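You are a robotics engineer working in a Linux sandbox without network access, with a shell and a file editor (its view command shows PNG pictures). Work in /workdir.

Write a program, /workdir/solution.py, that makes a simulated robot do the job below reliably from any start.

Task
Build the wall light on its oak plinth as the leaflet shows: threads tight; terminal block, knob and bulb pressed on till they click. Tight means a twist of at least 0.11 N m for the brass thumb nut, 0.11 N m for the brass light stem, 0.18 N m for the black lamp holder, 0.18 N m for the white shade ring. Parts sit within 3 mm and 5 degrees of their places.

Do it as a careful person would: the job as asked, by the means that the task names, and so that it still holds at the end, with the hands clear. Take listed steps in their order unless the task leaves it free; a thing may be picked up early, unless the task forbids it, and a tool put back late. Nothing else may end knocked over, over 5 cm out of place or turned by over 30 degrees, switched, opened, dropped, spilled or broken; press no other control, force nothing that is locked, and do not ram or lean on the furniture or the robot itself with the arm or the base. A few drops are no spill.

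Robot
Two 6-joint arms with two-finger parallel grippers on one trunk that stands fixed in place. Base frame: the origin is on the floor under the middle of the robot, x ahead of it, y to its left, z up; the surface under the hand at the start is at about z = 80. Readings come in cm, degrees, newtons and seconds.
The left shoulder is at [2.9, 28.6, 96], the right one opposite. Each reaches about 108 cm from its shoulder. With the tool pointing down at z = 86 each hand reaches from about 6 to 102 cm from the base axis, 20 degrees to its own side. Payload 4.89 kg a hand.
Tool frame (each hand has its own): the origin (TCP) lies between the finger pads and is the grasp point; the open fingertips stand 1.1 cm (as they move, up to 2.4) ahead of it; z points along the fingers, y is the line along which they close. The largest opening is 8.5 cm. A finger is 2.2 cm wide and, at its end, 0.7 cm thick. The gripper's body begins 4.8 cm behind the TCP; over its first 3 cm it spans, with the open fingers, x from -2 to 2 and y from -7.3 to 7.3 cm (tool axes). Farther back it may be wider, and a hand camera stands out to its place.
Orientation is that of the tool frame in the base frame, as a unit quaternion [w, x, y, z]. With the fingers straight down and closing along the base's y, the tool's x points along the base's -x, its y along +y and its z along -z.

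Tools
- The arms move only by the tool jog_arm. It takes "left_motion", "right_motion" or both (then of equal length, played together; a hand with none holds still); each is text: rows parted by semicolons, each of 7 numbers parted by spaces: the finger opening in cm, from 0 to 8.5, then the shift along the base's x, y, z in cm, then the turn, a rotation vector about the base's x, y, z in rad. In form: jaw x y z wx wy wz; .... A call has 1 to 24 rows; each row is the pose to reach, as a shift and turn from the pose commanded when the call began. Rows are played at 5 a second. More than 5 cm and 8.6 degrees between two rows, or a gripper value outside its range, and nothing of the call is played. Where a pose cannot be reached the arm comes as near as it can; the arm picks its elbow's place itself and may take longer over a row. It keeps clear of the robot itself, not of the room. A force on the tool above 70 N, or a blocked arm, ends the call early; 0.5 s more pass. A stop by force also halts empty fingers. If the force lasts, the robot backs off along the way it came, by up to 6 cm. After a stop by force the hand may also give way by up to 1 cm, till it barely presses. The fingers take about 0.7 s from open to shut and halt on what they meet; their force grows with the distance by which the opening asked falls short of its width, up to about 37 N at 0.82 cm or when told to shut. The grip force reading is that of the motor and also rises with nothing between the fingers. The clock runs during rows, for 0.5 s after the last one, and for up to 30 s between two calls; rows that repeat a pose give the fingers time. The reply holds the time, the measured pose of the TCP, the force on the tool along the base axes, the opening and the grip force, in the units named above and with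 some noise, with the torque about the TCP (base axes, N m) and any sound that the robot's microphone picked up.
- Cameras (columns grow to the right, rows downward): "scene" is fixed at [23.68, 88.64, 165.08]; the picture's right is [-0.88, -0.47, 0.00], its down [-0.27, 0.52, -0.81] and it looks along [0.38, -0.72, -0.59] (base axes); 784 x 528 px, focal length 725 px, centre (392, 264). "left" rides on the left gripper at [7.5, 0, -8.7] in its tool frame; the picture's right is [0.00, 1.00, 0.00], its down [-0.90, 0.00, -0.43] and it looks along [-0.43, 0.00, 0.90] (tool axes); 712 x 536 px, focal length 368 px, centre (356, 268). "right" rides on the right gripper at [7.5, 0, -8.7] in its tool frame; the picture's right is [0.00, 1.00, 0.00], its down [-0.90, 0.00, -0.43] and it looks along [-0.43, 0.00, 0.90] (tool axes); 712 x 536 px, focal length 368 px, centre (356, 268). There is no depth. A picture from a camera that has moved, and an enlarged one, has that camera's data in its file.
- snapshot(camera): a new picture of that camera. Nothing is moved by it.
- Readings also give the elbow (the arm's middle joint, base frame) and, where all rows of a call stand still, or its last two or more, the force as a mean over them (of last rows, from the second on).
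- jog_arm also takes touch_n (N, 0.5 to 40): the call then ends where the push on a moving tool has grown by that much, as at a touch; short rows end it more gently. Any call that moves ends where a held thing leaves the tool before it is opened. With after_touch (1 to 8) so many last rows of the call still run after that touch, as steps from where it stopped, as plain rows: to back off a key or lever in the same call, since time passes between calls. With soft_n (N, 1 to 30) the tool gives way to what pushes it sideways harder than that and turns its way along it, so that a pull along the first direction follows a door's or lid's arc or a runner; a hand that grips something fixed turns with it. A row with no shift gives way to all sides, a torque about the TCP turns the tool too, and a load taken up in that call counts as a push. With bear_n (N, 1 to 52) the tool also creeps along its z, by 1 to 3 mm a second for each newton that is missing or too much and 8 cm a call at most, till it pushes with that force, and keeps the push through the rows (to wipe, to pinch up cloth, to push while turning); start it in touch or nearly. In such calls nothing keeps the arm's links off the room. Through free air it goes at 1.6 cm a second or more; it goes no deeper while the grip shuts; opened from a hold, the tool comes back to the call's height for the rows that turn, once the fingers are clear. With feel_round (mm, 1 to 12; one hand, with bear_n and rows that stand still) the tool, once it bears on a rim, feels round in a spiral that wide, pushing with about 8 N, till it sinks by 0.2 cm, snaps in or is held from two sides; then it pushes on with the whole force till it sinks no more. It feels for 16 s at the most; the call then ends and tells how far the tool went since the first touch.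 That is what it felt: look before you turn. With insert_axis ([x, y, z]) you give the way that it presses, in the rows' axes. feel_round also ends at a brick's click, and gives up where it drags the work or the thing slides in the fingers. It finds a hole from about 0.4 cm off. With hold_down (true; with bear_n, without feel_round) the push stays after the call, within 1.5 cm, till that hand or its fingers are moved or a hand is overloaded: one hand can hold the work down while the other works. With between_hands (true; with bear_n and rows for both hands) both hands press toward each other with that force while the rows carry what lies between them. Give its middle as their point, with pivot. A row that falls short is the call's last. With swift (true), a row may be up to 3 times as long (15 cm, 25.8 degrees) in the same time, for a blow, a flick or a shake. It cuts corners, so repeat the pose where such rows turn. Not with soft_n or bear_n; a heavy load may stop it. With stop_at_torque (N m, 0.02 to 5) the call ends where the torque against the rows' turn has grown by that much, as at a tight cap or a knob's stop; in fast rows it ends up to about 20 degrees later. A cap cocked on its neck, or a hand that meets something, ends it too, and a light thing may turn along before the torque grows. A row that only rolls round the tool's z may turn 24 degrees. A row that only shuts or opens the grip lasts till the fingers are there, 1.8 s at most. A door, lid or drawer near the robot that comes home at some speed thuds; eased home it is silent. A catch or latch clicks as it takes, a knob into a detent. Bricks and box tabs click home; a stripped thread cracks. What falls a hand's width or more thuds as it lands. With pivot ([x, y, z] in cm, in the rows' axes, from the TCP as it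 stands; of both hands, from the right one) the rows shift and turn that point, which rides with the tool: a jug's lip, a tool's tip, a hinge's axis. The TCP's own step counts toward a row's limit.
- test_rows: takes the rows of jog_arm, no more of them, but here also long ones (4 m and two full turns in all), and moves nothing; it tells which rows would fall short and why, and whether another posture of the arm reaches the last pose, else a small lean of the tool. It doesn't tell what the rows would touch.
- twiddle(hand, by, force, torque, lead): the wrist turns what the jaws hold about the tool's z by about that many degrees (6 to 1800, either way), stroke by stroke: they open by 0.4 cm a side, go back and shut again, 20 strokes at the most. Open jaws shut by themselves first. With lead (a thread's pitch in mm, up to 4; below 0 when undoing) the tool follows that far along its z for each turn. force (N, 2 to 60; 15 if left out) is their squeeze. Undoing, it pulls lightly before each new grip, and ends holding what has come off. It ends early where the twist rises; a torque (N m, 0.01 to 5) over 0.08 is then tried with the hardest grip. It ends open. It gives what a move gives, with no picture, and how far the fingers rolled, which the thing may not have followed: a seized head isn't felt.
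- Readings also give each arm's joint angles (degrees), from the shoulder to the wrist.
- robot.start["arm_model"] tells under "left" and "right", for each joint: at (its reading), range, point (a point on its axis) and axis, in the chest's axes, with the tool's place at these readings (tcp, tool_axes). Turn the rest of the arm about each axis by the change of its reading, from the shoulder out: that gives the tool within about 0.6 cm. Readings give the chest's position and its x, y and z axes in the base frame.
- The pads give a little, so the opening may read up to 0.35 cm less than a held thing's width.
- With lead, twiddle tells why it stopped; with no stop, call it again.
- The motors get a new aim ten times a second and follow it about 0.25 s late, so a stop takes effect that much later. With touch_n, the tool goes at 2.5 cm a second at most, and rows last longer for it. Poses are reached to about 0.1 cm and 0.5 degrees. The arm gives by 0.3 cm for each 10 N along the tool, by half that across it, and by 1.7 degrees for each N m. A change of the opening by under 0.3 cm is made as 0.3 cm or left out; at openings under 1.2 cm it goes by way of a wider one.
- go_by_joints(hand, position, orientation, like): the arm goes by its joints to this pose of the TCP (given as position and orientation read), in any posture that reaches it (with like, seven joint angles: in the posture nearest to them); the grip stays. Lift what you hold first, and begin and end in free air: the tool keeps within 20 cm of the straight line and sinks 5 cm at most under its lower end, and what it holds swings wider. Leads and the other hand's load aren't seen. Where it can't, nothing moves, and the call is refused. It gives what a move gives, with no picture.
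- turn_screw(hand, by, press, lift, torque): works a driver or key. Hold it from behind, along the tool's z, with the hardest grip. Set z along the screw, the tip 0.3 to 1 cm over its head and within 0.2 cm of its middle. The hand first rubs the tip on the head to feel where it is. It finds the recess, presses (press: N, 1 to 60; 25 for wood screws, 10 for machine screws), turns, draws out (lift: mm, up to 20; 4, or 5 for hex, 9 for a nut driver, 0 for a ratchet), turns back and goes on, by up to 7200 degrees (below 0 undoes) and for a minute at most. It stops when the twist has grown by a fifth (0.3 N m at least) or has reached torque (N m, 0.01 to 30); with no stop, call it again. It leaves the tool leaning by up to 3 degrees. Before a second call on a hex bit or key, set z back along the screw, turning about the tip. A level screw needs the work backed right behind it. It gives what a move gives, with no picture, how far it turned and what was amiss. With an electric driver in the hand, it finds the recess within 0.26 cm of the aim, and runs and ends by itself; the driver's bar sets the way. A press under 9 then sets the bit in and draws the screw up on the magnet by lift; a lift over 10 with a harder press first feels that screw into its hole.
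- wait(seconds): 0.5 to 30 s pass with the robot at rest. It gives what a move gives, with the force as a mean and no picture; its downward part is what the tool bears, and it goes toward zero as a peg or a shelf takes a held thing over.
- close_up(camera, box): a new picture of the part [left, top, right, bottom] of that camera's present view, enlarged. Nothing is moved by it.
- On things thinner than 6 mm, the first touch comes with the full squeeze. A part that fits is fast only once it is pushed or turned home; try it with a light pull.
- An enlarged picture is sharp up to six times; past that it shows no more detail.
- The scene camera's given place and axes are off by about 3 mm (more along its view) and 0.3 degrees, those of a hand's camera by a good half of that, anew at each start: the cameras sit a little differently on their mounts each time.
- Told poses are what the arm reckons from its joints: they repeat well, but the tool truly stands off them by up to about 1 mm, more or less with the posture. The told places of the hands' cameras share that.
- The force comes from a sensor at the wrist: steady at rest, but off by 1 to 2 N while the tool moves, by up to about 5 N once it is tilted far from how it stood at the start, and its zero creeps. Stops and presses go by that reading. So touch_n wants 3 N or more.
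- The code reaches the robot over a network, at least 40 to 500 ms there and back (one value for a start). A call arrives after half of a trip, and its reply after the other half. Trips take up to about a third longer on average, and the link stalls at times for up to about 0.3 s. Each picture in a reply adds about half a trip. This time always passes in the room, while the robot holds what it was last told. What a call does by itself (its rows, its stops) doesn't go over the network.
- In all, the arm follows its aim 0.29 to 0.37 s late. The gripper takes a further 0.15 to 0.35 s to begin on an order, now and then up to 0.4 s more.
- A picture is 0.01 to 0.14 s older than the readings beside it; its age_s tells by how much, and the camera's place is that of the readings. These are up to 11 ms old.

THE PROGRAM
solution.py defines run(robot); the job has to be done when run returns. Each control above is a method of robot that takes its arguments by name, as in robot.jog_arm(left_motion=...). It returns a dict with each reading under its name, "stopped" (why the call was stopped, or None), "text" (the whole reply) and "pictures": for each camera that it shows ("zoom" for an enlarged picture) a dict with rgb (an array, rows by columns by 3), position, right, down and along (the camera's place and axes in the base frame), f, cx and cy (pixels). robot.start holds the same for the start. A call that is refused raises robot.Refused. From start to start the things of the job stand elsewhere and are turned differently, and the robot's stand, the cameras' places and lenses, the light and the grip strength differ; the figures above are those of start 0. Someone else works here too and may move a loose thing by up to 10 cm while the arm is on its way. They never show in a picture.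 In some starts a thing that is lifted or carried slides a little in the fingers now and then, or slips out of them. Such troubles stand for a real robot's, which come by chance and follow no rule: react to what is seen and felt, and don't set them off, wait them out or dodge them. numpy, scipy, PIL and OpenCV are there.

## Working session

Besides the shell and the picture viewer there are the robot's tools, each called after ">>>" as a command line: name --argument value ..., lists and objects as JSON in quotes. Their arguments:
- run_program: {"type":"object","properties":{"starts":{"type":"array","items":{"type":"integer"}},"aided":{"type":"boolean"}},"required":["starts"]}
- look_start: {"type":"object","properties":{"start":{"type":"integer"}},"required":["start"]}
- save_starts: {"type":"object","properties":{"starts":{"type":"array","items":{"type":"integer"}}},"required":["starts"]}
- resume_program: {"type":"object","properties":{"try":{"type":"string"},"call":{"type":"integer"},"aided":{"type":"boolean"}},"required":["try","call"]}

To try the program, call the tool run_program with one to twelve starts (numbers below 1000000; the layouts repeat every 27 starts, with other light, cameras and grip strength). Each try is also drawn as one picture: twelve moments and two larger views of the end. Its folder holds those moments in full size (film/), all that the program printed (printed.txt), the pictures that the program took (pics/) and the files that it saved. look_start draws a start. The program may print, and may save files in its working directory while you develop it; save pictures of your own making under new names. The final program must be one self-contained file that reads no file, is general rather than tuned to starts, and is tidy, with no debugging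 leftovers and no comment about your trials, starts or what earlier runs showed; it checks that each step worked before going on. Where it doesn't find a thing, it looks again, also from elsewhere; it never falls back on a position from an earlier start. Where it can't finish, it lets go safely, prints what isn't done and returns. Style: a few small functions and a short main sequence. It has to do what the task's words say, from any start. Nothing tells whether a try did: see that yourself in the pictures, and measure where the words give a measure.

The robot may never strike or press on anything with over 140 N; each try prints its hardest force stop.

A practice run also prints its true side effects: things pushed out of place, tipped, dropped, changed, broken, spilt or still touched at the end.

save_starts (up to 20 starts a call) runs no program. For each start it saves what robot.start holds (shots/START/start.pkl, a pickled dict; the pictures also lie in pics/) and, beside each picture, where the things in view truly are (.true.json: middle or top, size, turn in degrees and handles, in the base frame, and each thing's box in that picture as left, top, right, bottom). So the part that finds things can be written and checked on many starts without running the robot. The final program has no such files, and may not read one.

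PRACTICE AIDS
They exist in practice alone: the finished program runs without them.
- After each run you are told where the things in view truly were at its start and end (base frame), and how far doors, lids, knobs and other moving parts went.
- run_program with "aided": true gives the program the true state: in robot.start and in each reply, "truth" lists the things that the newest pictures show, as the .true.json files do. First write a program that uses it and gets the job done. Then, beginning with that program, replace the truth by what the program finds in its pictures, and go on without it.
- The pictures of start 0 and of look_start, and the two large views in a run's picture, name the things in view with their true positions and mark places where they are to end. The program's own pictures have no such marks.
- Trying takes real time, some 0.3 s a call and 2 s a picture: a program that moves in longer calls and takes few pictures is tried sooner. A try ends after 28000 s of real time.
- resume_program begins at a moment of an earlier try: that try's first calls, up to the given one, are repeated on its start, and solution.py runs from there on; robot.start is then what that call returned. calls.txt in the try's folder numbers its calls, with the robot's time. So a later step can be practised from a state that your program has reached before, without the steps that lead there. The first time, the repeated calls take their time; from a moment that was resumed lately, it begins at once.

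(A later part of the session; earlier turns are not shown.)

```bash
cd /workdir/dev; cat p1_geometry.py p2_shapes.py p3_vision.py
```

```text
import itertools

import cv2
import numpy as np
from scipy.spatial.transform import Rotation

# ---------------------------------------------------------------- poses (4 x 4, cm)

X, Y, Z = np.eye(3)


def unit(v):
    return v / np.maximum(np.linalg.norm(v, axis=-1, keepdims=True), 1e-9)


def pose(place=(0, 0, 0), axes=np.eye(3)):
    out = np.eye(4)
    out[:3, :3], out[:3, 3] = axes, place
    return out


def turn(axis, degrees):
    return pose(axes=Rotation.from_rotvec(np.multiply(axis, np.radians(degrees))).as_matrix())


def inv(frame):
    return np.linalg.inv(frame)


def carry(frame, points):
    return np.asarray(points, float) @ frame[:3, :3].T + frame[:3, 3]


def shifted(frame, by):
    return pose(by) @ frame


def angle(a, b):
    return np.degrees(np.arccos(np.clip(unit(a) @ unit(b), -1, 1)))


def heading(v):
    return np.degrees(np.arctan2(v[1], v[0]))
from p1_geometry import *
# ---------------------------------------------------------------- shapes

EDGE_STEP = 0.12


def line_points(a, b):
    count = int(np.clip(np.linalg.norm(b - a) / EDGE_STEP, 2, 24))
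    along = (np.arange(count)[:, None] + 0.5) / count
    return a + along * (b - a), np.tile(unit(b - a), (count, 1))


def circle_points(centre, radius, normal=Z):
    count = int(np.clip(2 * np.pi * radius / EDGE_STEP, 16, 90))
    t = np.linspace(0, 2 * np.pi, count, endpoint=False)[:, None]
    u = unit(np.cross(normal, X if abs(normal[0]) < 0.9 else Y))
    v = np.cross(normal, u)
    return centre + radius * (np.cos(t) * u + np.sin(t) * v), np.cos(t) * v - np.sin(t) * u


class Turned:
    """A solid of revolution; its (radius, height) outline runs from the foot's middle to the top's."""

    def __init__(self, outline, at=(0, 0, 0)):
        self.outline, self.at = np.array(outline, float), np.array(at, float)
        radius, height = self.outline.max(0)
        self.low, self.high = self.at - [radius, radius, 0], self.at + [radius, radius, height]
        self.section = np.zeros((int(radius * 50) + 3, int(height * 50) + 3), np.uint8)
        cv2.fillPoly(self.section, [np.round(self.outline[:, ::-1] * 50 + [1, 0]).astype(np.int32)], 1)
        self.section = cv2.erode(self.section, np.ones((3, 3), np.uint8))
        self.rims = [circle_points(self.at + z * Z, r) for r, z in self.outline if r > 0]

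    def holds(self, points):
        p = points - self.at
        r = np.minimum(np.hypot(p[..., 0], p[..., 1]) * 50 + 0.5, self.section.shape[0] - 1)
        z = np.clip(p[..., 2] * 50 + 1.5, 0, self.section.shape[1] - 1)
        return self.section[r.astype(int), z.astype(int)] > 0

    def edges(self, eye):
        found, eye = list(self.rims), eye - self.at
        for (r0, z0), (r1, z1) in zip(self.outline, self.outline[1:]):
            if z1 - z0 > 0.15:
                cos = (r0 + (r1 - r0) / (z1 - z0) * (eye[2] - z0)) / max(np.hypot(*eye[:2]), 1e-6)
                for side in (-1, 1) if abs(cos) < 1 else ():
                    t = np.arctan2(eye[1], eye[0]) + side * np.arccos(cos)
                    out = np.array([np.cos(t), np.sin(t), 0])
                    found.append(line_points(self.at + r0 * out + z0 * Z, self.at + r1 * out + z1 * Z))
        return found


class Ball:
    def __init__(self, radius, at):
        self.radius, self.at = radius, np.array(at, float)
        self.low, self.high = self.at - radius, self.at + radius

    def holds(self, points):
        return np.linalg.norm(points - self.at, axis=-1) < self.radius - 0.02

    def edges(self, eye):
        sine = self.radius / np.linalg.norm(eye - self.at)
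        normal = unit(eye - self.at)
        return [circle_points(self.at + self.radius * sine * normal, self.radius * np.sqrt(1 - sine ** 2), normal)]


class Box:
    def __init__(self, size, at):
        self.low, self.high = np.subtract(at, np.multiply(size, [0.5, 0.5, 0])), np.add(at, np.multiply(size, [0.5, 0.5, 1]))
        corners = np.array(list(itertools.product(*zip(self.low, self.high))))
        self.lines = [line_points(a, b) for a, b in itertools.combinations(corners, 2) if np.count_nonzero(a - b) == 1]

    def holds(self, points):
        return ((points > self.low + 0.02) & (points < self.high - 0.02)).all(-1)

    def edges(self, eye):
        return self.lines


class Marks:
    """Straight edges that hide nothing."""

    def __init__(self, ends):
        ends = np.array(ends, float)
        self.low, self.high, self.lines = ends.min((0, 1)), ends.max((0, 1)), [line_points(a, b) for a, b in ends]

    def holds(self, points):
        return np.zeros(points.shape[:-1], bool)

    def edges(self, eye):
        return self.lines


class Shape:
    """A rigid group of solids; z = 0 is its foot."""

    def __init__(self, *solids):
        self.solids = solids
        self.low, self.high = np.min([s.low for s in solids], 0), np.max([s.high for s in solids], 0)
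        self.middle = (self.low + self.high) / 2

    def hides(self, points, eye):
        """Which of the points this shape screens from the eye."""
        hidden, rays = np.zeros(len(points), bool), unit(eye - points) + 1e-9
        for solid in self.solids:
            a, b = (solid.low - points) / rays, (solid.high - points) / rays
            near, far = np.maximum(np.minimum(a, b).max(1), 0.03), np.maximum(a, b).min(1)
            test = np.flatnonzero((far > near) & ~hidden)
            steps = near[test, None] + (far - near)[test, None] * np.linspace(0.01, 0.99, 48)
            hidden[test] = solid.holds(points[test, None] + steps[..., None] * rays[test, None]).any(1)
        return hidden

    def edges(self, eye):
        """Points on the edges and outlines that the eye sees, with their directions."""
        points, along = map(np.vstack, zip(*[e for solid in self.solids for e in solid.edges(eye)]))
        seen = ~self.hides(points, eye)
        return points[seen], along[seen]


STUD_SPAN = 3.6
SHAPES = dict(
    block=Shape(Box((3.0, 1.8, 1.2), (0, 0, 0)), *[Box((0.7, 1.4, 0.2), (x, 0, 1.2)) for x in (-0.9, 0, 0.9)]),
    rose=Shape(Turned([(0, 0), (5.5, 0), (5.5, 2.3), (5.2, 2.6), (1.2, 2.6), (1.2, 4.1), (0.5, 4.1), (0.5, 4.88), (0.4, 5), (0, 5)]),
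               *[Turned([(0, 0), (0.32, 0), (0, 0.01)], (x, 0, 2.6)) for x in (-STUD_SPAN, STUD_SPAN)]),
    nut=Shape(Turned([(0, 1.2), (0.27, 1.2), (0.27, 0), (0.8, 0), (0.8, 1.4), (0.5, 1.7), (0, 1.7)])),
    knob=Shape(Turned([(0, 1.2), (0.32, 1.2), (0.32, 0), (1.4, 0), (1.4, 1.5), (1.2, 1.7), (0, 1.7)])),
    stem=Shape(Turned([(0, 1.1), (0.53, 1.1), (0.53, 0.1), (0.63, 0), (0.9, 0), (0.9, 5.5), (0.48, 5.5), (0.48, 6.7), (0, 6.7)])),
    cup=Shape(Turned([(0.55, 0), (2.2, 0.2), (2.2, 1.3), (2.07, 1.3), (2.07, 0.32), (0.55, 0.2)])),
    holder=Shape(Turned([(0, 1.1), (0.53, 1.1), (0.53, 0), (1.4, 0), (1.4, 2.2), (2, 2.2), (2, 2.5), (1.38, 2.5), (1.38, 4.35),
                         (1.25, 4.5), (0.91, 4.5), (0.78, 4.37), (0.78, 3.2), (0, 3.2)])),
    shade=Shape(Turned([(1.47, 0), (7, 1.3), (7, 3), (6.9, 3), (6.9, 1.45), (1.47, 0.18)])),
    ring=Shape(Turned([(1.45, 0), (2.1, 0), (2.1, 1.1), (2, 1.2), (1.45, 1.2)])),
    bulb=Shape(Turned([(0, 0), (0.7, 0), (0.7, 1.2), (1.1, 1.2), (1.1, 2.2), (0, 2.2)]), Ball(2.25, (0, 0, 4.15))),
)
BRACKET = Shape(Box((8.8, 2.6, 0.15), (0, 0, 0)),
                *[Turned([(0, 0), (0.25, 0), (0.25, 3.68), (0.15, 3.78), (0, 3.78)], (s * STUD_SPAN, 0, 0)) for s in (-1, 1)],
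                *[Box((0.16, 1.8, 0.6), (s * 1.66, 0, 0.15)) for s in (-1, 1)],
                *[Box((1.0, 0.16, 0.45), (0, s * 1.06, 0.15)) for s in (-1, 1)])
SHAFT = Shape(Turned([(0, 0), (0.9, 0), (0.9, 0.28), (0.3, 0.28), (0.3, 1.4), (0.2, 1.5), (0, 1.5)]))


def corners(shape, margin=0.0):
    return np.array(list(itertools.product(*zip(shape.low - margin, shape.high + margin))))
from p2_shapes import *
# ---------------------------------------------------------------- fitting shapes to pictures


class View:
    """A picture, its camera's pose, and the shapes (with their poses) that may stand in the way."""

    def __init__(self, rgb, camera, f, centre, screens=()):
        self.rgb, self.camera, self.f, self.centre, self.screens = rgb, camera, f, np.subtract(centre, 0.5), screens
        self.eye, self.blurred = camera[:3, 3], {}

    def project(self, points):
        local = carry(inv(self.camera), points)
        depth = np.maximum(local[..., 2], 1e-3)
        return self.centre + self.f * local[..., :2] / depth[..., None], depth

    def rays(self, pixels):
        flat = (np.asarray(pixels, float) - self.centre) / self.f
        return unit(np.concatenate([flat, np.ones_like(flat[..., :1])], -1) @ self.camera[:3, :3].T)

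    def shows(self, points):
        pixels, depth = self.project(points)
        seen = (depth > 1) & (pixels > 2).all(-1) & (pixels < np.subtract(self.rgb.shape[1::-1], 3)).all(-1)
        for shape, frame in self.screens:
            seen[seen] = ~shape.hides(carry(inv(frame), points[seen]), carry(inv(frame), self.eye))
        return seen

    def sample(self, pixels, blur):
        """Brightness and two colour differences, on a log scale, at the pixels."""
        level = max(0, int(round(2 * np.log2(max(blur, 0.1) / 0.8))))
        if level not in self.blurred:
            r, g, b = np.log(cv2.GaussianBlur(self.rgb.astype(np.float32), (0, 0), 0.8 * 2 ** (level / 2)) + 20).transpose(2, 0, 1)
            self.blurred[level] = np.dstack([(r + g + b) / 3, r - g, (r + g) / 2 - b])
        return cv2.remap(self.blurred[level], pixels.astype(np.float32), None, cv2.INTER_LINEAR, borderMode=cv2.BORDER_REPLICATE)


def edge_offsets(view, shape, frame, reach):
    """For each seen edge point: how its offset grows with the pose, and the picture's edges nearby with their strengths."""
    points, along = shape.edges(carry(inv(frame), view.eye))
    points, along = carry(frame, points), along @ frame[:3, :3].T
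    seen = view.shows(points)
    if seen.sum() < 8:
        return np.zeros((0, 6)), np.zeros((0, 4)), np.zeros((0, 4))
    points, along = points[seen], along[seen]
    pixels, depth = view.project(points)
    across = unit(np.cross(along, points - view.eye))
    way = unit((view.project(points + 0.01 * along)[0] - pixels)[:, ::-1] * [1, -1])
    scale = ((view.project(points + 0.01 * across)[0] - pixels) * way).sum(1) / 0.01
    step = max(reach / 12, 0.7 * np.median(depth) / view.f)
    offsets = np.arange(-14, 15) * step
    strip = view.sample(pixels[:, None] + (way * scale[:, None])[:, None] * offsets[:, None], 0.7 * step * np.median(abs(scale)))
    slope = np.linalg.norm(strip[:, 2:] - strip[:, :-2], axis=2)
    left, mid, right = slope[:, :-2], slope[:, 1:-1], slope[:, 2:]
    peaks = np.where((mid >= left) & (mid > right), mid, 0)
    places = offsets[2:-2] + step * np.clip(0.5 * (left - right) / np.minimum(left - 2 * mid + right, -1e-6), -0.5, 0.5)
    best = np.argsort(-peaks, axis=1)[:, :4]
    peaks, places = np.take_along_axis(peaks, best, 1), np.take_along_axis(places, best, 1)
    growth = np.hstack([across, np.cross(points - carry(frame, shape.middle), across)])
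    return growth, places, peaks ** 2 / (peaks ** 2 + 0.06 ** 2) * (0.6 + 0.4 * peaks / (peaks[:, :1] + 1e-6))


def fit(views, shape, guess, play, reach=0.5, finest=0.08):
    """The shape's pose near the guess and the share of its edges that the views confirm.

    The rows of play are the independent ways (shift in cm, turn in rad) by which the guess may be off.
    """
    frame, drift, rng = guess, np.zeros(len(play)), np.random.default_rng(0)
    reaches = np.geomspace(reach, finest, 1 + int(np.ceil(np.log(reach / finest) / np.log(2.2))))
    for stage, reach in enumerate(reaches):
        growth, places, strength = map(np.vstack, zip(*[edge_offsets(v, shape, frame, reach) for v in views]))
        if len(growth) < 20:
            return guess, 0.0
        growth = growth @ play.T
        steps = rng.normal(size=(24 if stage == 0 else 8, len(play))) * np.minimum(1, 0.4 * reach / (abs(growth).max(0) + 1e-9))
        steps[0] = 0
        for width in np.geomspace(reach / 4, reach / 9, 7):
            miss = places - (steps @ growth.T)[..., None]
            match = strength * np.exp(-0.5 * (miss / width) ** 2)
            weight = match.max(2)
            pull = (match * miss).sum(2) / (match.sum(2) + 1e-9)
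            stiffness = width ** 2 * len(growth) / 60
            normal = (growth.T * weight[:, None]) @ growth + stiffness * np.eye(len(play))
            steps += np.linalg.solve(normal, ((weight * pull) @ growth - stiffness * (drift + steps))[..., None])[..., 0]
        best = np.argmax(weight.mean(1) - ((drift + steps) ** 2).sum(1) / 120)
        drift += steps[best]
        move, middle = steps[best] @ play, carry(frame, shape.middle)
        frame = pose(middle + move[:3], Rotation.from_rotvec(move[3:]).as_matrix()) @ shifted(frame, -middle)
    return frame, weight[best].mean()


def freedom(shift, degrees, axes=np.eye(3)):
    """The play for fit: shifts along, and turns about, the three axes."""
    rows = np.kron(np.eye(2), axes.T) * np.r_[np.broadcast_to(shift, 3), np.radians(np.broadcast_to(degrees, 3))][:, None]
    return rows[rows.any(1)]
```

```bash
cd /workdir/dev; cat p4_hand.py ex.py rec.py dbg.py mont.py
```

```text
from p3_vision import *
# ---------------------------------------------------------------- the hands

OPEN = 8.5
DOWN = np.diag([-1.0, 1.0, -1.0, 1.0])
MOUNT = pose((7.5, 0, -8.7), np.column_stack([Y, unit(np.array([-0.903, 0, -0.43])), unit(np.array([-0.43, 0, 0.903]))]))


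def fingertip(gap):
    """How far the fingertips stand ahead of the TCP."""
    return np.interp(gap, [0, 2.5, 4, 5.5, 7, 8.5], [2.42, 2.4, 2.26, 2.0, 1.63, 1.1])


def pad_marks(gap):
    """The edges of the finger pads that a hand's own camera sees."""
    tip, ends = fingertip(gap), []
    for side in (-1, 1):
        face, inner, outer, rear, front = *(side * (gap / 2 + d) for d in (0, 0.115, 0.64)), tip - 3.75, tip - 0.37
        ends += [[(1.1, y, rear), (1.1, y, front)] for y in (inner, outer)]
        ends += [[(1.1, inner, z), (1.1, outer, z)] for z in (rear, front)]
        ends += [[(-1.1, face, rear + 0.6), (-1.1, face, front)], [(-0.7, face, tip), (0.7, face, tip)]]
    return Shape(Marks(ends))


def finger_screen(gap):
    """What the fingers and their links hide, a little enlarged."""
    tip = fingertip(gap)
    return Shape(Box((4.6, 8, 4), (0, 0, -8.7)), *[box for side in (-1, 1) for box in (
        Box((2.3, 0.9, 3.9), (0, side * (gap / 2 + 0.4), tip - 3.85)),
        Box((1.8, 1.5, 3.2), (0, side * (gap / 2 + 0.8), tip - 4.0)),
        Box((4.0, 4.5, 6.0), (0, side * (gap / 2 + 2.2), tip - 9.7)))])


class Hand:
    def __init__(self, robot, side):
        self.robot, self.side, self.sign = robot, side, 1 if side == "left" else -1
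        self.jaw, self.mount = OPEN, MOUNT
        self.read(robot.start)

    def read(self, reply, aim=None):
        w, *xyz = reply[self.side + "_orientation"]
        self.pose = pose(reply[self.side + "_position"], Rotation.from_quat([*xyz, w]).as_matrix())
        self.gap, self.force = reply[self.side + "_finger_gap"], np.array(reply[self.side + "_wrist_force"])
        self.reply, self.aim = reply, self.pose if aim is None or reply["stopped"] or self.off(aim) > 0.25 else aim
        return reply

    def off(self, goal):
        """How far the hand is from a pose, with 5 degrees counted as a centimetre."""
        miss = inv(self.pose) @ goal
        return max(np.linalg.norm(miss[:3, 3]), np.degrees(Rotation.from_matrix(miss[:3, :3]).magnitude()) / 5)

    def posture(self, goal):
        """The reach to spare (cm) and the wrist's roll (degrees) at a tool pose."""
        wrist = carry(goal, -24.2 * Z) - [6, 42 * self.sign, 96]
        way = np.arctan2(wrist[1], wrist[0]) + self.sign * np.arcsin(13.4 / max(np.hypot(*wrist[:2]), 13.4))
        link = unit(np.cross(goal[:3, 2], [-np.sin(way), np.cos(way), 0]))
        end = wrist - 10 * link
        stretch = np.hypot(end[:2] @ [np.cos(way), np.sin(way)], end[2])
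        return 81.7 - stretch, np.degrees(np.arctan2(np.cross(link, -goal[:3, 0]) @ goal[:3, 2], link @ -goal[:3, 0]))

    def line(self, start, goal, step=4.5):
        """Poses along the straight way, with the wrist rolling within its range."""
        rolls = [self.posture(p)[1] for p in (start, goal)]
        first, last = (p @ turn(Z, -roll) for p, roll in zip((start, goal), rolls))
        swing = Rotation.from_matrix(last[:3, :3] @ first[:3, :3].T).as_rotvec()
        shift, roll = goal[:3, 3] - start[:3, 3], rolls[1] - rolls[0]
        spin = max(np.linalg.norm(np.degrees(swing) + roll * p[:3, 2]) for p in (start, goal))
        count = int(np.ceil(max(np.linalg.norm(shift) / step, spin / 8, 1)))
        return [pose(start[:3, 3] + t * shift, Rotation.from_rotvec(t * swing).as_matrix() @ first[:3, :3]) @ turn(Z, rolls[0] + t * roll)
                for t in np.arange(1, count + 1) / count]

    def play(self, poses, jaw=None, **options):
        """Runs through the poses; tells whether it got to the end without a stop."""
        self.jaw = self.jaw if jaw is None else float(np.clip(jaw, 0, OPEN))
        for first in range(0, len(poses), 24):
            batch = poses[first:first + 24]
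            rows = [[self.jaw, *(p[:3, 3] - self.aim[:3, 3]), *Rotation.from_matrix(p[:3, :3] @ self.aim[:3, :3].T).as_rotvec()] for p in batch]
            text = "; ".join(" ".join(f"{v:.4f}" for v in row) for row in rows)
            if self.read(self.robot.jog_arm(**{self.side + "_motion": text}, **options), batch[-1])["stopped"]:
                return False
        return True

    def move(self, goal, jaw=None, step=4.5, settle=2, **options):
        return self.play(self.line(self.aim, goal, step) + [goal] * settle, jaw, **options)

    def grip(self, jaw):
        self.play([self.aim], jaw)

    def view(self, picture, tool=None):
        tool = self.pose if tool is None else tool
        return View(picture["rgb"], tool @ self.mount, picture["f"], (picture["cx"], picture["cy"]), [(finger_screen(self.gap), tool)])

    def snapshot(self):
        return self.view(self.robot.snapshot(camera=self.side)["pictures"][self.side])

    def close_up(self, points):
        """An enlarged picture that shows the points."""
        whole = self.robot.start["pictures"][self.side]
        pixels, size = self.view(whole).project(points)[0], np.array(whole["rgb"].shape[1::-1])
        half = size / 2 * np.clip((np.ptp(pixels, axis=0) / size).max(), 1 / 6, 1)
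        middle = np.clip((pixels.min(0) + pixels.max(0)) / 2, half, size - half)
        box = np.round([*(middle - half), *(middle + half)]).astype(int).tolist()
        return self.view(self.robot.close_up(camera=self.side, box=box)["pictures"]["zoom"])

    def calibrate(self):
        """Finds the camera's place on its mount from where it sees the finger pads."""
        marks = pad_marks(self.gap)
        view = self.close_up(carry(self.pose, corners(marks, 0.6)))
        view.screens = ()
        seen, score = fit([view], marks, self.pose, freedom(0.3, 0), 0.6, 0.06)
        if score > 0.35:
            self.mount = inv(seen) @ self.pose @ self.mount
        return score
"""dev helpers for experiments"""
from p4_hand import *
from dbg import draw,fmt
from rec import Rec
import time,pickle
def say(h,tag=''):
    r=h.reply
    extra=[l for l in r['text'].split('\n') if not l.startswith(('left_','right_','chest','clock','left joints','right joints'))]
    e=inv(h.aim)@h.pose
    print('%-10s t=%.1f p %s gap %.2f gf %.0f F %s M %s | %s'%(tag,r.get('clock',0),h.pose[:3,3].round(2),h.gap,r[h.side+'_grasp_force'],h.force,r[h.side+'_moment'],' / '.join(extra)[:600]),flush=True)
def tool(p,yaw=0,tilt=0): return pose(p)@turn(Z,yaw)@turn(Y,-tilt)@DOWN
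N=[0]
def dump(tag,v,items):
    N[0]+=1;cv2.imwrite('d%02d_%s.png'%(N[0],tag),draw(v,items,text=tag))
    pickle.dump((v.rgb,v.camera,v.f,v.centre+.5,[T for _,T in items],v.screens[0][1] if v.screens else None),open('d%02d_%s.pkl'%(N[0],tag),'wb'))
def look2(h,name,sh,guess,yaw=0,up=6,play=None):
    c=carry(guess,sh.middle);vs=[]
    for y in(yaw+(70 if yaw<=0 else -70),yaw):
        h.move(tool(c+[0,0,sh.high[2]/2+up],y),settle=3);vs.append(h.close_up(carry(guess,corners(sh,.6))))
    T,sc=fit(vs,sh,guess,freedom(.4,(2,2,5)) if play is None else play,.5,.06);print(name,'seen',fmt(T),'%.2f'%sc);dump(name,vs[-1],[(sh,T)])
    return T
def inhand(h,name,grasp):
    sh=SHAPES[name];guess=h.pose@grasp;v=h.close_up(carry(guess,corners(sh,.4)))
    T,sc=fit([v],sh,guess,freedom((.15,.03,.1),(.3,2,.5),h.pose[:3,:3]),.3,.05);G=inv(h.pose)@T
    print(name,'in hand: expected',grasp[:3,3].round(3),'seen',G[:3,3].round(3),'rot',np.degrees(Rotation.from_matrix(G[:3,:3]@grasp[:3,:3].T).as_rotvec()).round(2),'%.2f'%sc);dump(name+'_held',v,[(sh,T)])
    return G
def pick(h,name,T,yaw,width,tipz,jaw=0,off=(0,0,0),tilt=0):
    g=tool(carry(T,off)+[0,0,tipz+fingertip(width)],yaw,tilt)
    h.move(shifted(g,[0,0,4]),min(8.5,width+1.6));h.move(g,step=2,settle=3);h.grip(jaw);say(h,'grip')
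    G=inv(h.pose)@T;h.move(shifted(g,[0,0,5]),settle=3);say(h,'lift');return G
def start(robot,fix=False):
    L,R=Hand(robot,'left'),Hand(robot,'right')
    if fix:
        f=pickle.load(open('/workdir/dev/mount1.pkl','rb'));L.mount,R.mount=f
        for h in(L,R): h.jaw=min(8.5,h.gap);robot.start.setdefault('pictures',{})[h.side]=dict(rgb=np.zeros((536,712,3),np.uint8),f=368.3,cx=356,cy=268)
    else:
        for h in(L,R): print('cal',h.calibrate(),h.mount[:3,3].round(3))
        pickle.dump((L.mount,R.mount),open('mount1.pkl','wb'))
    return L,R
"""dev: record every reply so that things can be analysed offline"""
import pickle,time,numpy as np
class Rec:
    def __init__(s,robot): s._r=robot;s.start=robot.start;s.Refused=robot.Refused;s.log=[];s.n=0
    def __getattr__(s,name):
        f=getattr(s._r,name)
        def call(**k):
            t=time.time();rep=f(**k);s.n+=1
            s.log.append((name,k,{a:b for a,b in rep.items() if a!='pictures'},time.time()-t))
            return rep
        return call
    def save(s): pickle.dump(({a:b for a,b in s.start.items() if a!='pictures'},s.log),open('log.pkl','wb'))
from p3_vision import *
import json
from mont import mont
def mkview(c):
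    A=np.array([c['right'],c['down'],c['along']],float).T
    u,_,vt=np.linalg.svd(A)
    return View(np.ascontiguousarray(c['rgb']),pose(c['position'],u@vt),c['f'],(c['cx'],c['cy']))
def loadview(f):
    c=json.load(open(f+'.json'));c['rgb']=cv2.imread(f+'.png')[:,:,::-1];return mkview(c)
def draw(v,items,crop=True,gamma=.75,text=None,size=500):
    im=(255*(v.rgb[:,:,::-1]/255.)**gamma).astype(np.uint8).copy()
    px=[]
    for k,(sh,T) in enumerate(items):
        p,_=sh.edges(carry(inv(T),v.eye));p=carry(T,p);p=p[v.shows(p)]
        px.append(v.project(p)[0])
    o=np.zeros(2);s=1
    if crop and px and len(np.vstack(px)):
        a=np.vstack(px);c=(a.min(0)+a.max(0))/2;h=(a.max(0)-a.min(0)).max()*.62+4
        s=size/(2*h);o=c-h
        im=cv2.warpAffine(im,np.array([[s,0,-o[0]*s],[0,s,-o[1]*s]]),(size,size),flags=cv2.INTER_CUBIC)
    for k,q in enumerate(px):
        for x,y in (q-o)*s: cv2.circle(im,(int(round(x*16)),int(round(y*16))),20,[(255,0,255),(255,255,0),(0,0,255)][k%3],-1,cv2.LINE_AA,4)
    if text: cv2.putText(im,text,(4,18),0,.55,(0,0,0),3);cv2.putText(im,text,(4,18),0,.55,(0,255,255),1)
    return im
def fmt(T): return 'p %s tilt %.1f dir %.0f yaw %.1f'%(T[:3,3].round(3),angle(T[:3,2],Z),heading(T[:3,2]),heading(T[:3,0]))
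import sys,cv2,numpy as np,os
def mont(files,out,cols=3,w=520,gamma=1.0):
    ims=[]
    for f in files:
        im=cv2.imread(f) if isinstance(f,str) else f
        im=cv2.resize(im,(w,int(round(im.shape[0]*w/im.shape[1]))),interpolation=cv2.INTER_AREA)
        if gamma!=1: im=(255*(im/255.)**gamma).astype(np.uint8)
        if isinstance(f,str): cv2.putText(im,os.path.basename(f)[:-4],(4,14),0,0.45,(0,255,255),1)
        ims.append(im)
    h=max(i.shape[0] for i in ims)
    ims=[np.pad(i,((0,h-i.shape[0]),(0,0),(0,0))) for i in ims]
    while len(ims)%cols: ims.append(np.zeros_like(ims[0]))
    cv2.imwrite(out,np.vstack([np.hstack(ims[i:i+cols]) for i in range(0,len(ims),cols)]))
if __name__=='__main__':
    mont(sys.argv[5:],sys.argv[1],int(sys.argv[2]),int(sys.argv[3]),float(sys.argv[4]))
```

View /workdir/start0/pics/000_scene.png

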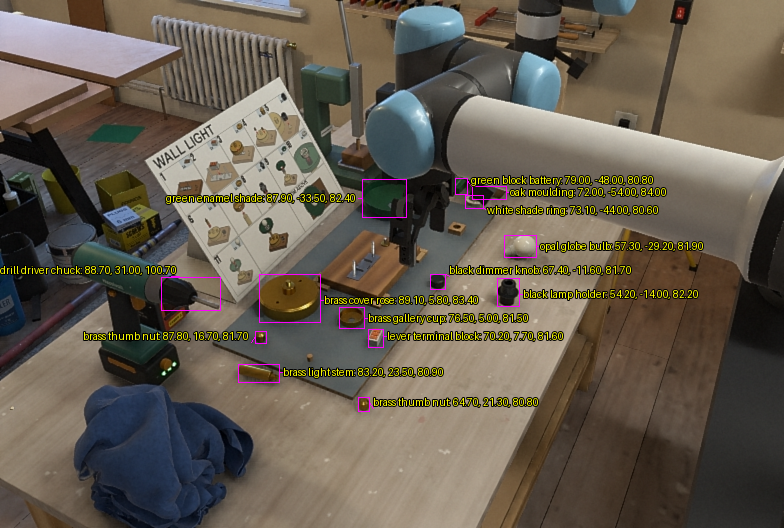

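```bash
cd /workdir; cat runs/008_start1/printed.txt; cat runs/008_start1/calls.txt | head -70; ls runs/008_start1 runs/006_start1 runs/007_start1; cp runs/008_start1/mount1.pkl dev/
```

```text
cal 0.753474445522224 [ 7.329e+00  6.000e-03 -8.624e+00]
cal 0.7757166475687102 [ 7.445 -0.112 -8.718]
posture (np.float64(35.70533595737789), np.float64(-15.210502975672254)) [-15.2, -8.6, 0.0, 111.6, 103.1, 90.0, -15.2]
bracket seen p [80.985 -2.506 83.121] tilt 0.0 dir 0 yaw 90.0 0.29
posture (np.float64(2.6287466229269683), np.float64(-21.752981718970013)) [21.7, 60.5, 0.0, 29.2, 89.7, 89.7, 21.7]
block seen p [69.872 16.86  80.98 ] tilt 0.1 dir -111 yaw 66.4 0.39
grip       t=18.3 p [69.89 16.9  83.98] gap 1.80 gf 39 F [-0.4  0.4 -0.2] M [-0.05, -0.07, 0.0] | 
lift       t=20.0 p [69.86 16.91 88.93] gap 1.80 gf 39 F [ 0.1 -0.4 -0.4] M [0.06, 0.0, -0.01] | 
block in hand: expected [ 0.039 -0.003  3.   ] seen [-0.114 -0.008  3.193] rot [-0.02 -0.82  0.15] 0.38
hover      t=24.8 p [80.97 -2.57 87.48] gap 1.80 gf 39 F [-0.1 -0.2  0.1] M [0.04, -0.01, 0.0] | 
err [ 0.005  0.01  -0.014] [0.12 0.23 0.09]
goal [80.97995659 -2.56473704 86.46540659]
touch      t=26.9 p [80.94 -2.54 86.93] gap 1.80 gf 38 F [-0.2  0.1  0.5] M [0.02, -0.03, 0.01] | stopped in row 7 (left hand): the force on the tool changed by as much as was asked; the commanded pose now lies on the row's line, as far along as the tool got
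bear 8     t=29.2 p [80.95 -2.54 86.92] gap 1.80 gf 39 F [-1.8  1.2  8.9] M [-0.12, 0.05, -0.02] | 
bear 16    t=31.4 p [80.97 -2.53 86.91] gap 1.80 gf 39 F [-2.9  2.  15.7] M [-0.17, 0.18, -0.05] | 
bear 25    t=33.6 p [81.01 -2.52 86.77] gap 1.80 gf 39 F [-5.7  4.3 23.8] M [-0.24, 0.2, -0.09] | 
block in hand: expected [-0.114 -0.008  3.193] seen [-0.098  0.011  3.152] rot [-0.03  1.3  -0.06] 0.33
open       t=35.9 p [81.12 -2.45 86.75] gap 3.00 gf 0 F [-0.2 -0.2  0.2] M [0.04, -0.01, -0.01] | 
block seen p [81.028 -2.389 83.455] tilt 2.1 dir 146 yaw 91.3 0.24
rose seen p [86.631 13.472 80.834] tilt 1.6 dir -177 yaw 89.9 0.23
grip       t=53.4 p [86.67 13.45 85.94] gap 2.40 gf 39 F [0.  0.  0.1] M [0.01, 0.02, 0.0] | 
lift       t=55.0 p [86.64 13.46 90.95] gap 2.40 gf 38 F [ 0.2 -0.3 -1.6] M [0.05, 0.02, -0.01] | 
rose in hand: expected [0.039 0.023 5.106] seen [1.190e-01 4.000e-03 5.179e+00] rot [ 0.12  1.05 -0.15] 0.31
hover      t=59.8 p [81.17 -2.52 90.27] gap 2.40 gf 39 F [-0.2  0.  -2. ] M [0.0, -0.03, 0.01] | 
rose in hand: expected [1.190e-01 4.000e-03 5.179e+00] seen [ 0.116 -0.     5.159] rot [-0.   -0.23  0.2 ] 0.32
goal [81.16786326 -2.50748156 88.27746188]
touch      t=64.2 p [81.21 -2.56 88.13] gap 2.40 gf 39 F [-0.5 -0.7  1.6] M [0.16, -0.05, 0.03] | 
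bear 8     t=66.4 p [81.21 -2.57 88.13] gap 2.40 gf 40 F [-0.9 -0.2  8. ] M [0.19, 0.0, 0.03] | 
open       t=68.5 p [81.21 -2.56 88.13] gap 4.00 gf 0 F [ 0.2 -0.7  0.1] M [0.1, 0.02, 0.01] | 
rose seen p [81.077 -2.564 82.983] tilt 0.5 dir 179 yaw 91.0 0.26
1 0.1 s close_up
2 0.2 s close_up
3 2.1 s jog_arm
4 5.1 s jog_arm
5 5.2 s close_up
6 8.2 s jog_arm
7 8.3 s close_up
8 10.9 s jog_arm
9 10.9 s close_up
10 14.0 s jog_arm
11 14.1 s close_up
12 15.5 s jog_arm
13 17.1 s jog_arm
14 18.3 s jog_arm
15 20.0 s jog_arm
16 20.0 s close_up
17 21.3 s jog_arm
18 23.4 s jog_arm
19 24.8 s jog_arm
20 24.9 s close_up
21 26.9 s jog_arm
22 29.2 s jog_arm
23 31.4 s jog_arm
24 33.6 s jog_arm
25 33.7 s close_up
26 35.9 s jog_arm
27 37.4 s jog_arm
28 39.2 s jog_arm
29 39.2 s close_up
30 42.3 s jog_arm
31 42.4 s close_up
32 45.6 s jog_arm
33 45.6 s close_up
34 48.7 s jog_arm
35 48.8 s close_up
36 50.1 s jog_arm
37 51.8 s jog_arm
38 53.4 s jog_arm
39 55.0 s jog_arm
40 55.1 s close_up
41 56.4 s jog_arm
42 58.3 s jog_arm
43 59.8 s jog_arm
44 59.8 s close_up
45 61.1 s jog_arm
46 64.2 s jog_arm
47 66.4 s jog_arm
48 68.5 s jog_arm
49 69.9 s jog_arm
50 73.0 s jog_arm
51 73.0 s close_up
52 76.1 s jog_arm
53 76.1 s close_up
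runs/006_start1:
block_side.json
block_side.png
block_top.json
block_top.png
bracket_side.json
bracket_side.png
bracket_top.json
bracket_top.png
bulb_side.json
bulb_side.png
bulb_top.json
bulb_top.png
calls.txt
cup_side.json
cup_side.png
cup_top.json
cup_top.png
film
film.png
holder_side.json
holder_side.png
holder_top.json
holder_top.png
knob_side.json
knob_side.png
knob_top.json
knob_top.png
nut_side.json
nut_side.png
nut_top.json
nut_top.png
peg_side.json
peg_side.png
peg_top.json
peg_top.png
pics
printed.txt
ring_side.json
ring_side.png
ring_top.json
ring_top.png
rose_side.json
rose_side.png
rose_top.json
rose_top.png
shade_side.json
shade_side.png
shade_top.json
shade_top.png
shaft_side.json
shaft_side.png
shaft_top.json
shaft_top.png
solution.py
stem_side.json
stem_side.png
stem_top.json
stem_top.png

runs/007_start1:
calls.txt
film
film.png
pics
printed.txt
solution.py
views.pkl

runs/008_start1:
calls.txt
d01_bracket.pkl
d01_bracket.png
d02_block.pkl
d02_block.png
d03_block_held.pkl
d03_block_held.png
d04_hover.pkl
d04_hover.png
d05_block_held.pkl
d05_block_held.png
d06_block.pkl
d06_block.png
d07_rose.pkl
d07_rose.png
d08_rose_held.pkl
d08_rose_held.png
d09_rose_held.pkl
d09_rose_held.png
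d10_rose.pkl
d10_rose.png
film
film.png
log.pkl
mount1.pkl
pics
printed.txt
solution.py
```

```bash
cd /workdir/runs/006_start1; python3 ../../dev/mont.py /tmp/a.png 5 380 0.75 bracket_top.png bracket_side.png block_top.png block_side.png shaft_side.png rose_top.png rose_side.png nut_top.png nut_side.png knob_side.png stem_top.png stem_side.png cup_top.png cup_side.png holder_top.png holder_side.png shade_top.png ring_side.png bulb_top.png bulb_side.png; cd ../008_start1; python3 ../../dev/mont.py /tmp/b.png 5 380 1 d0*.png d10*.png
```

```text
(no output)
```

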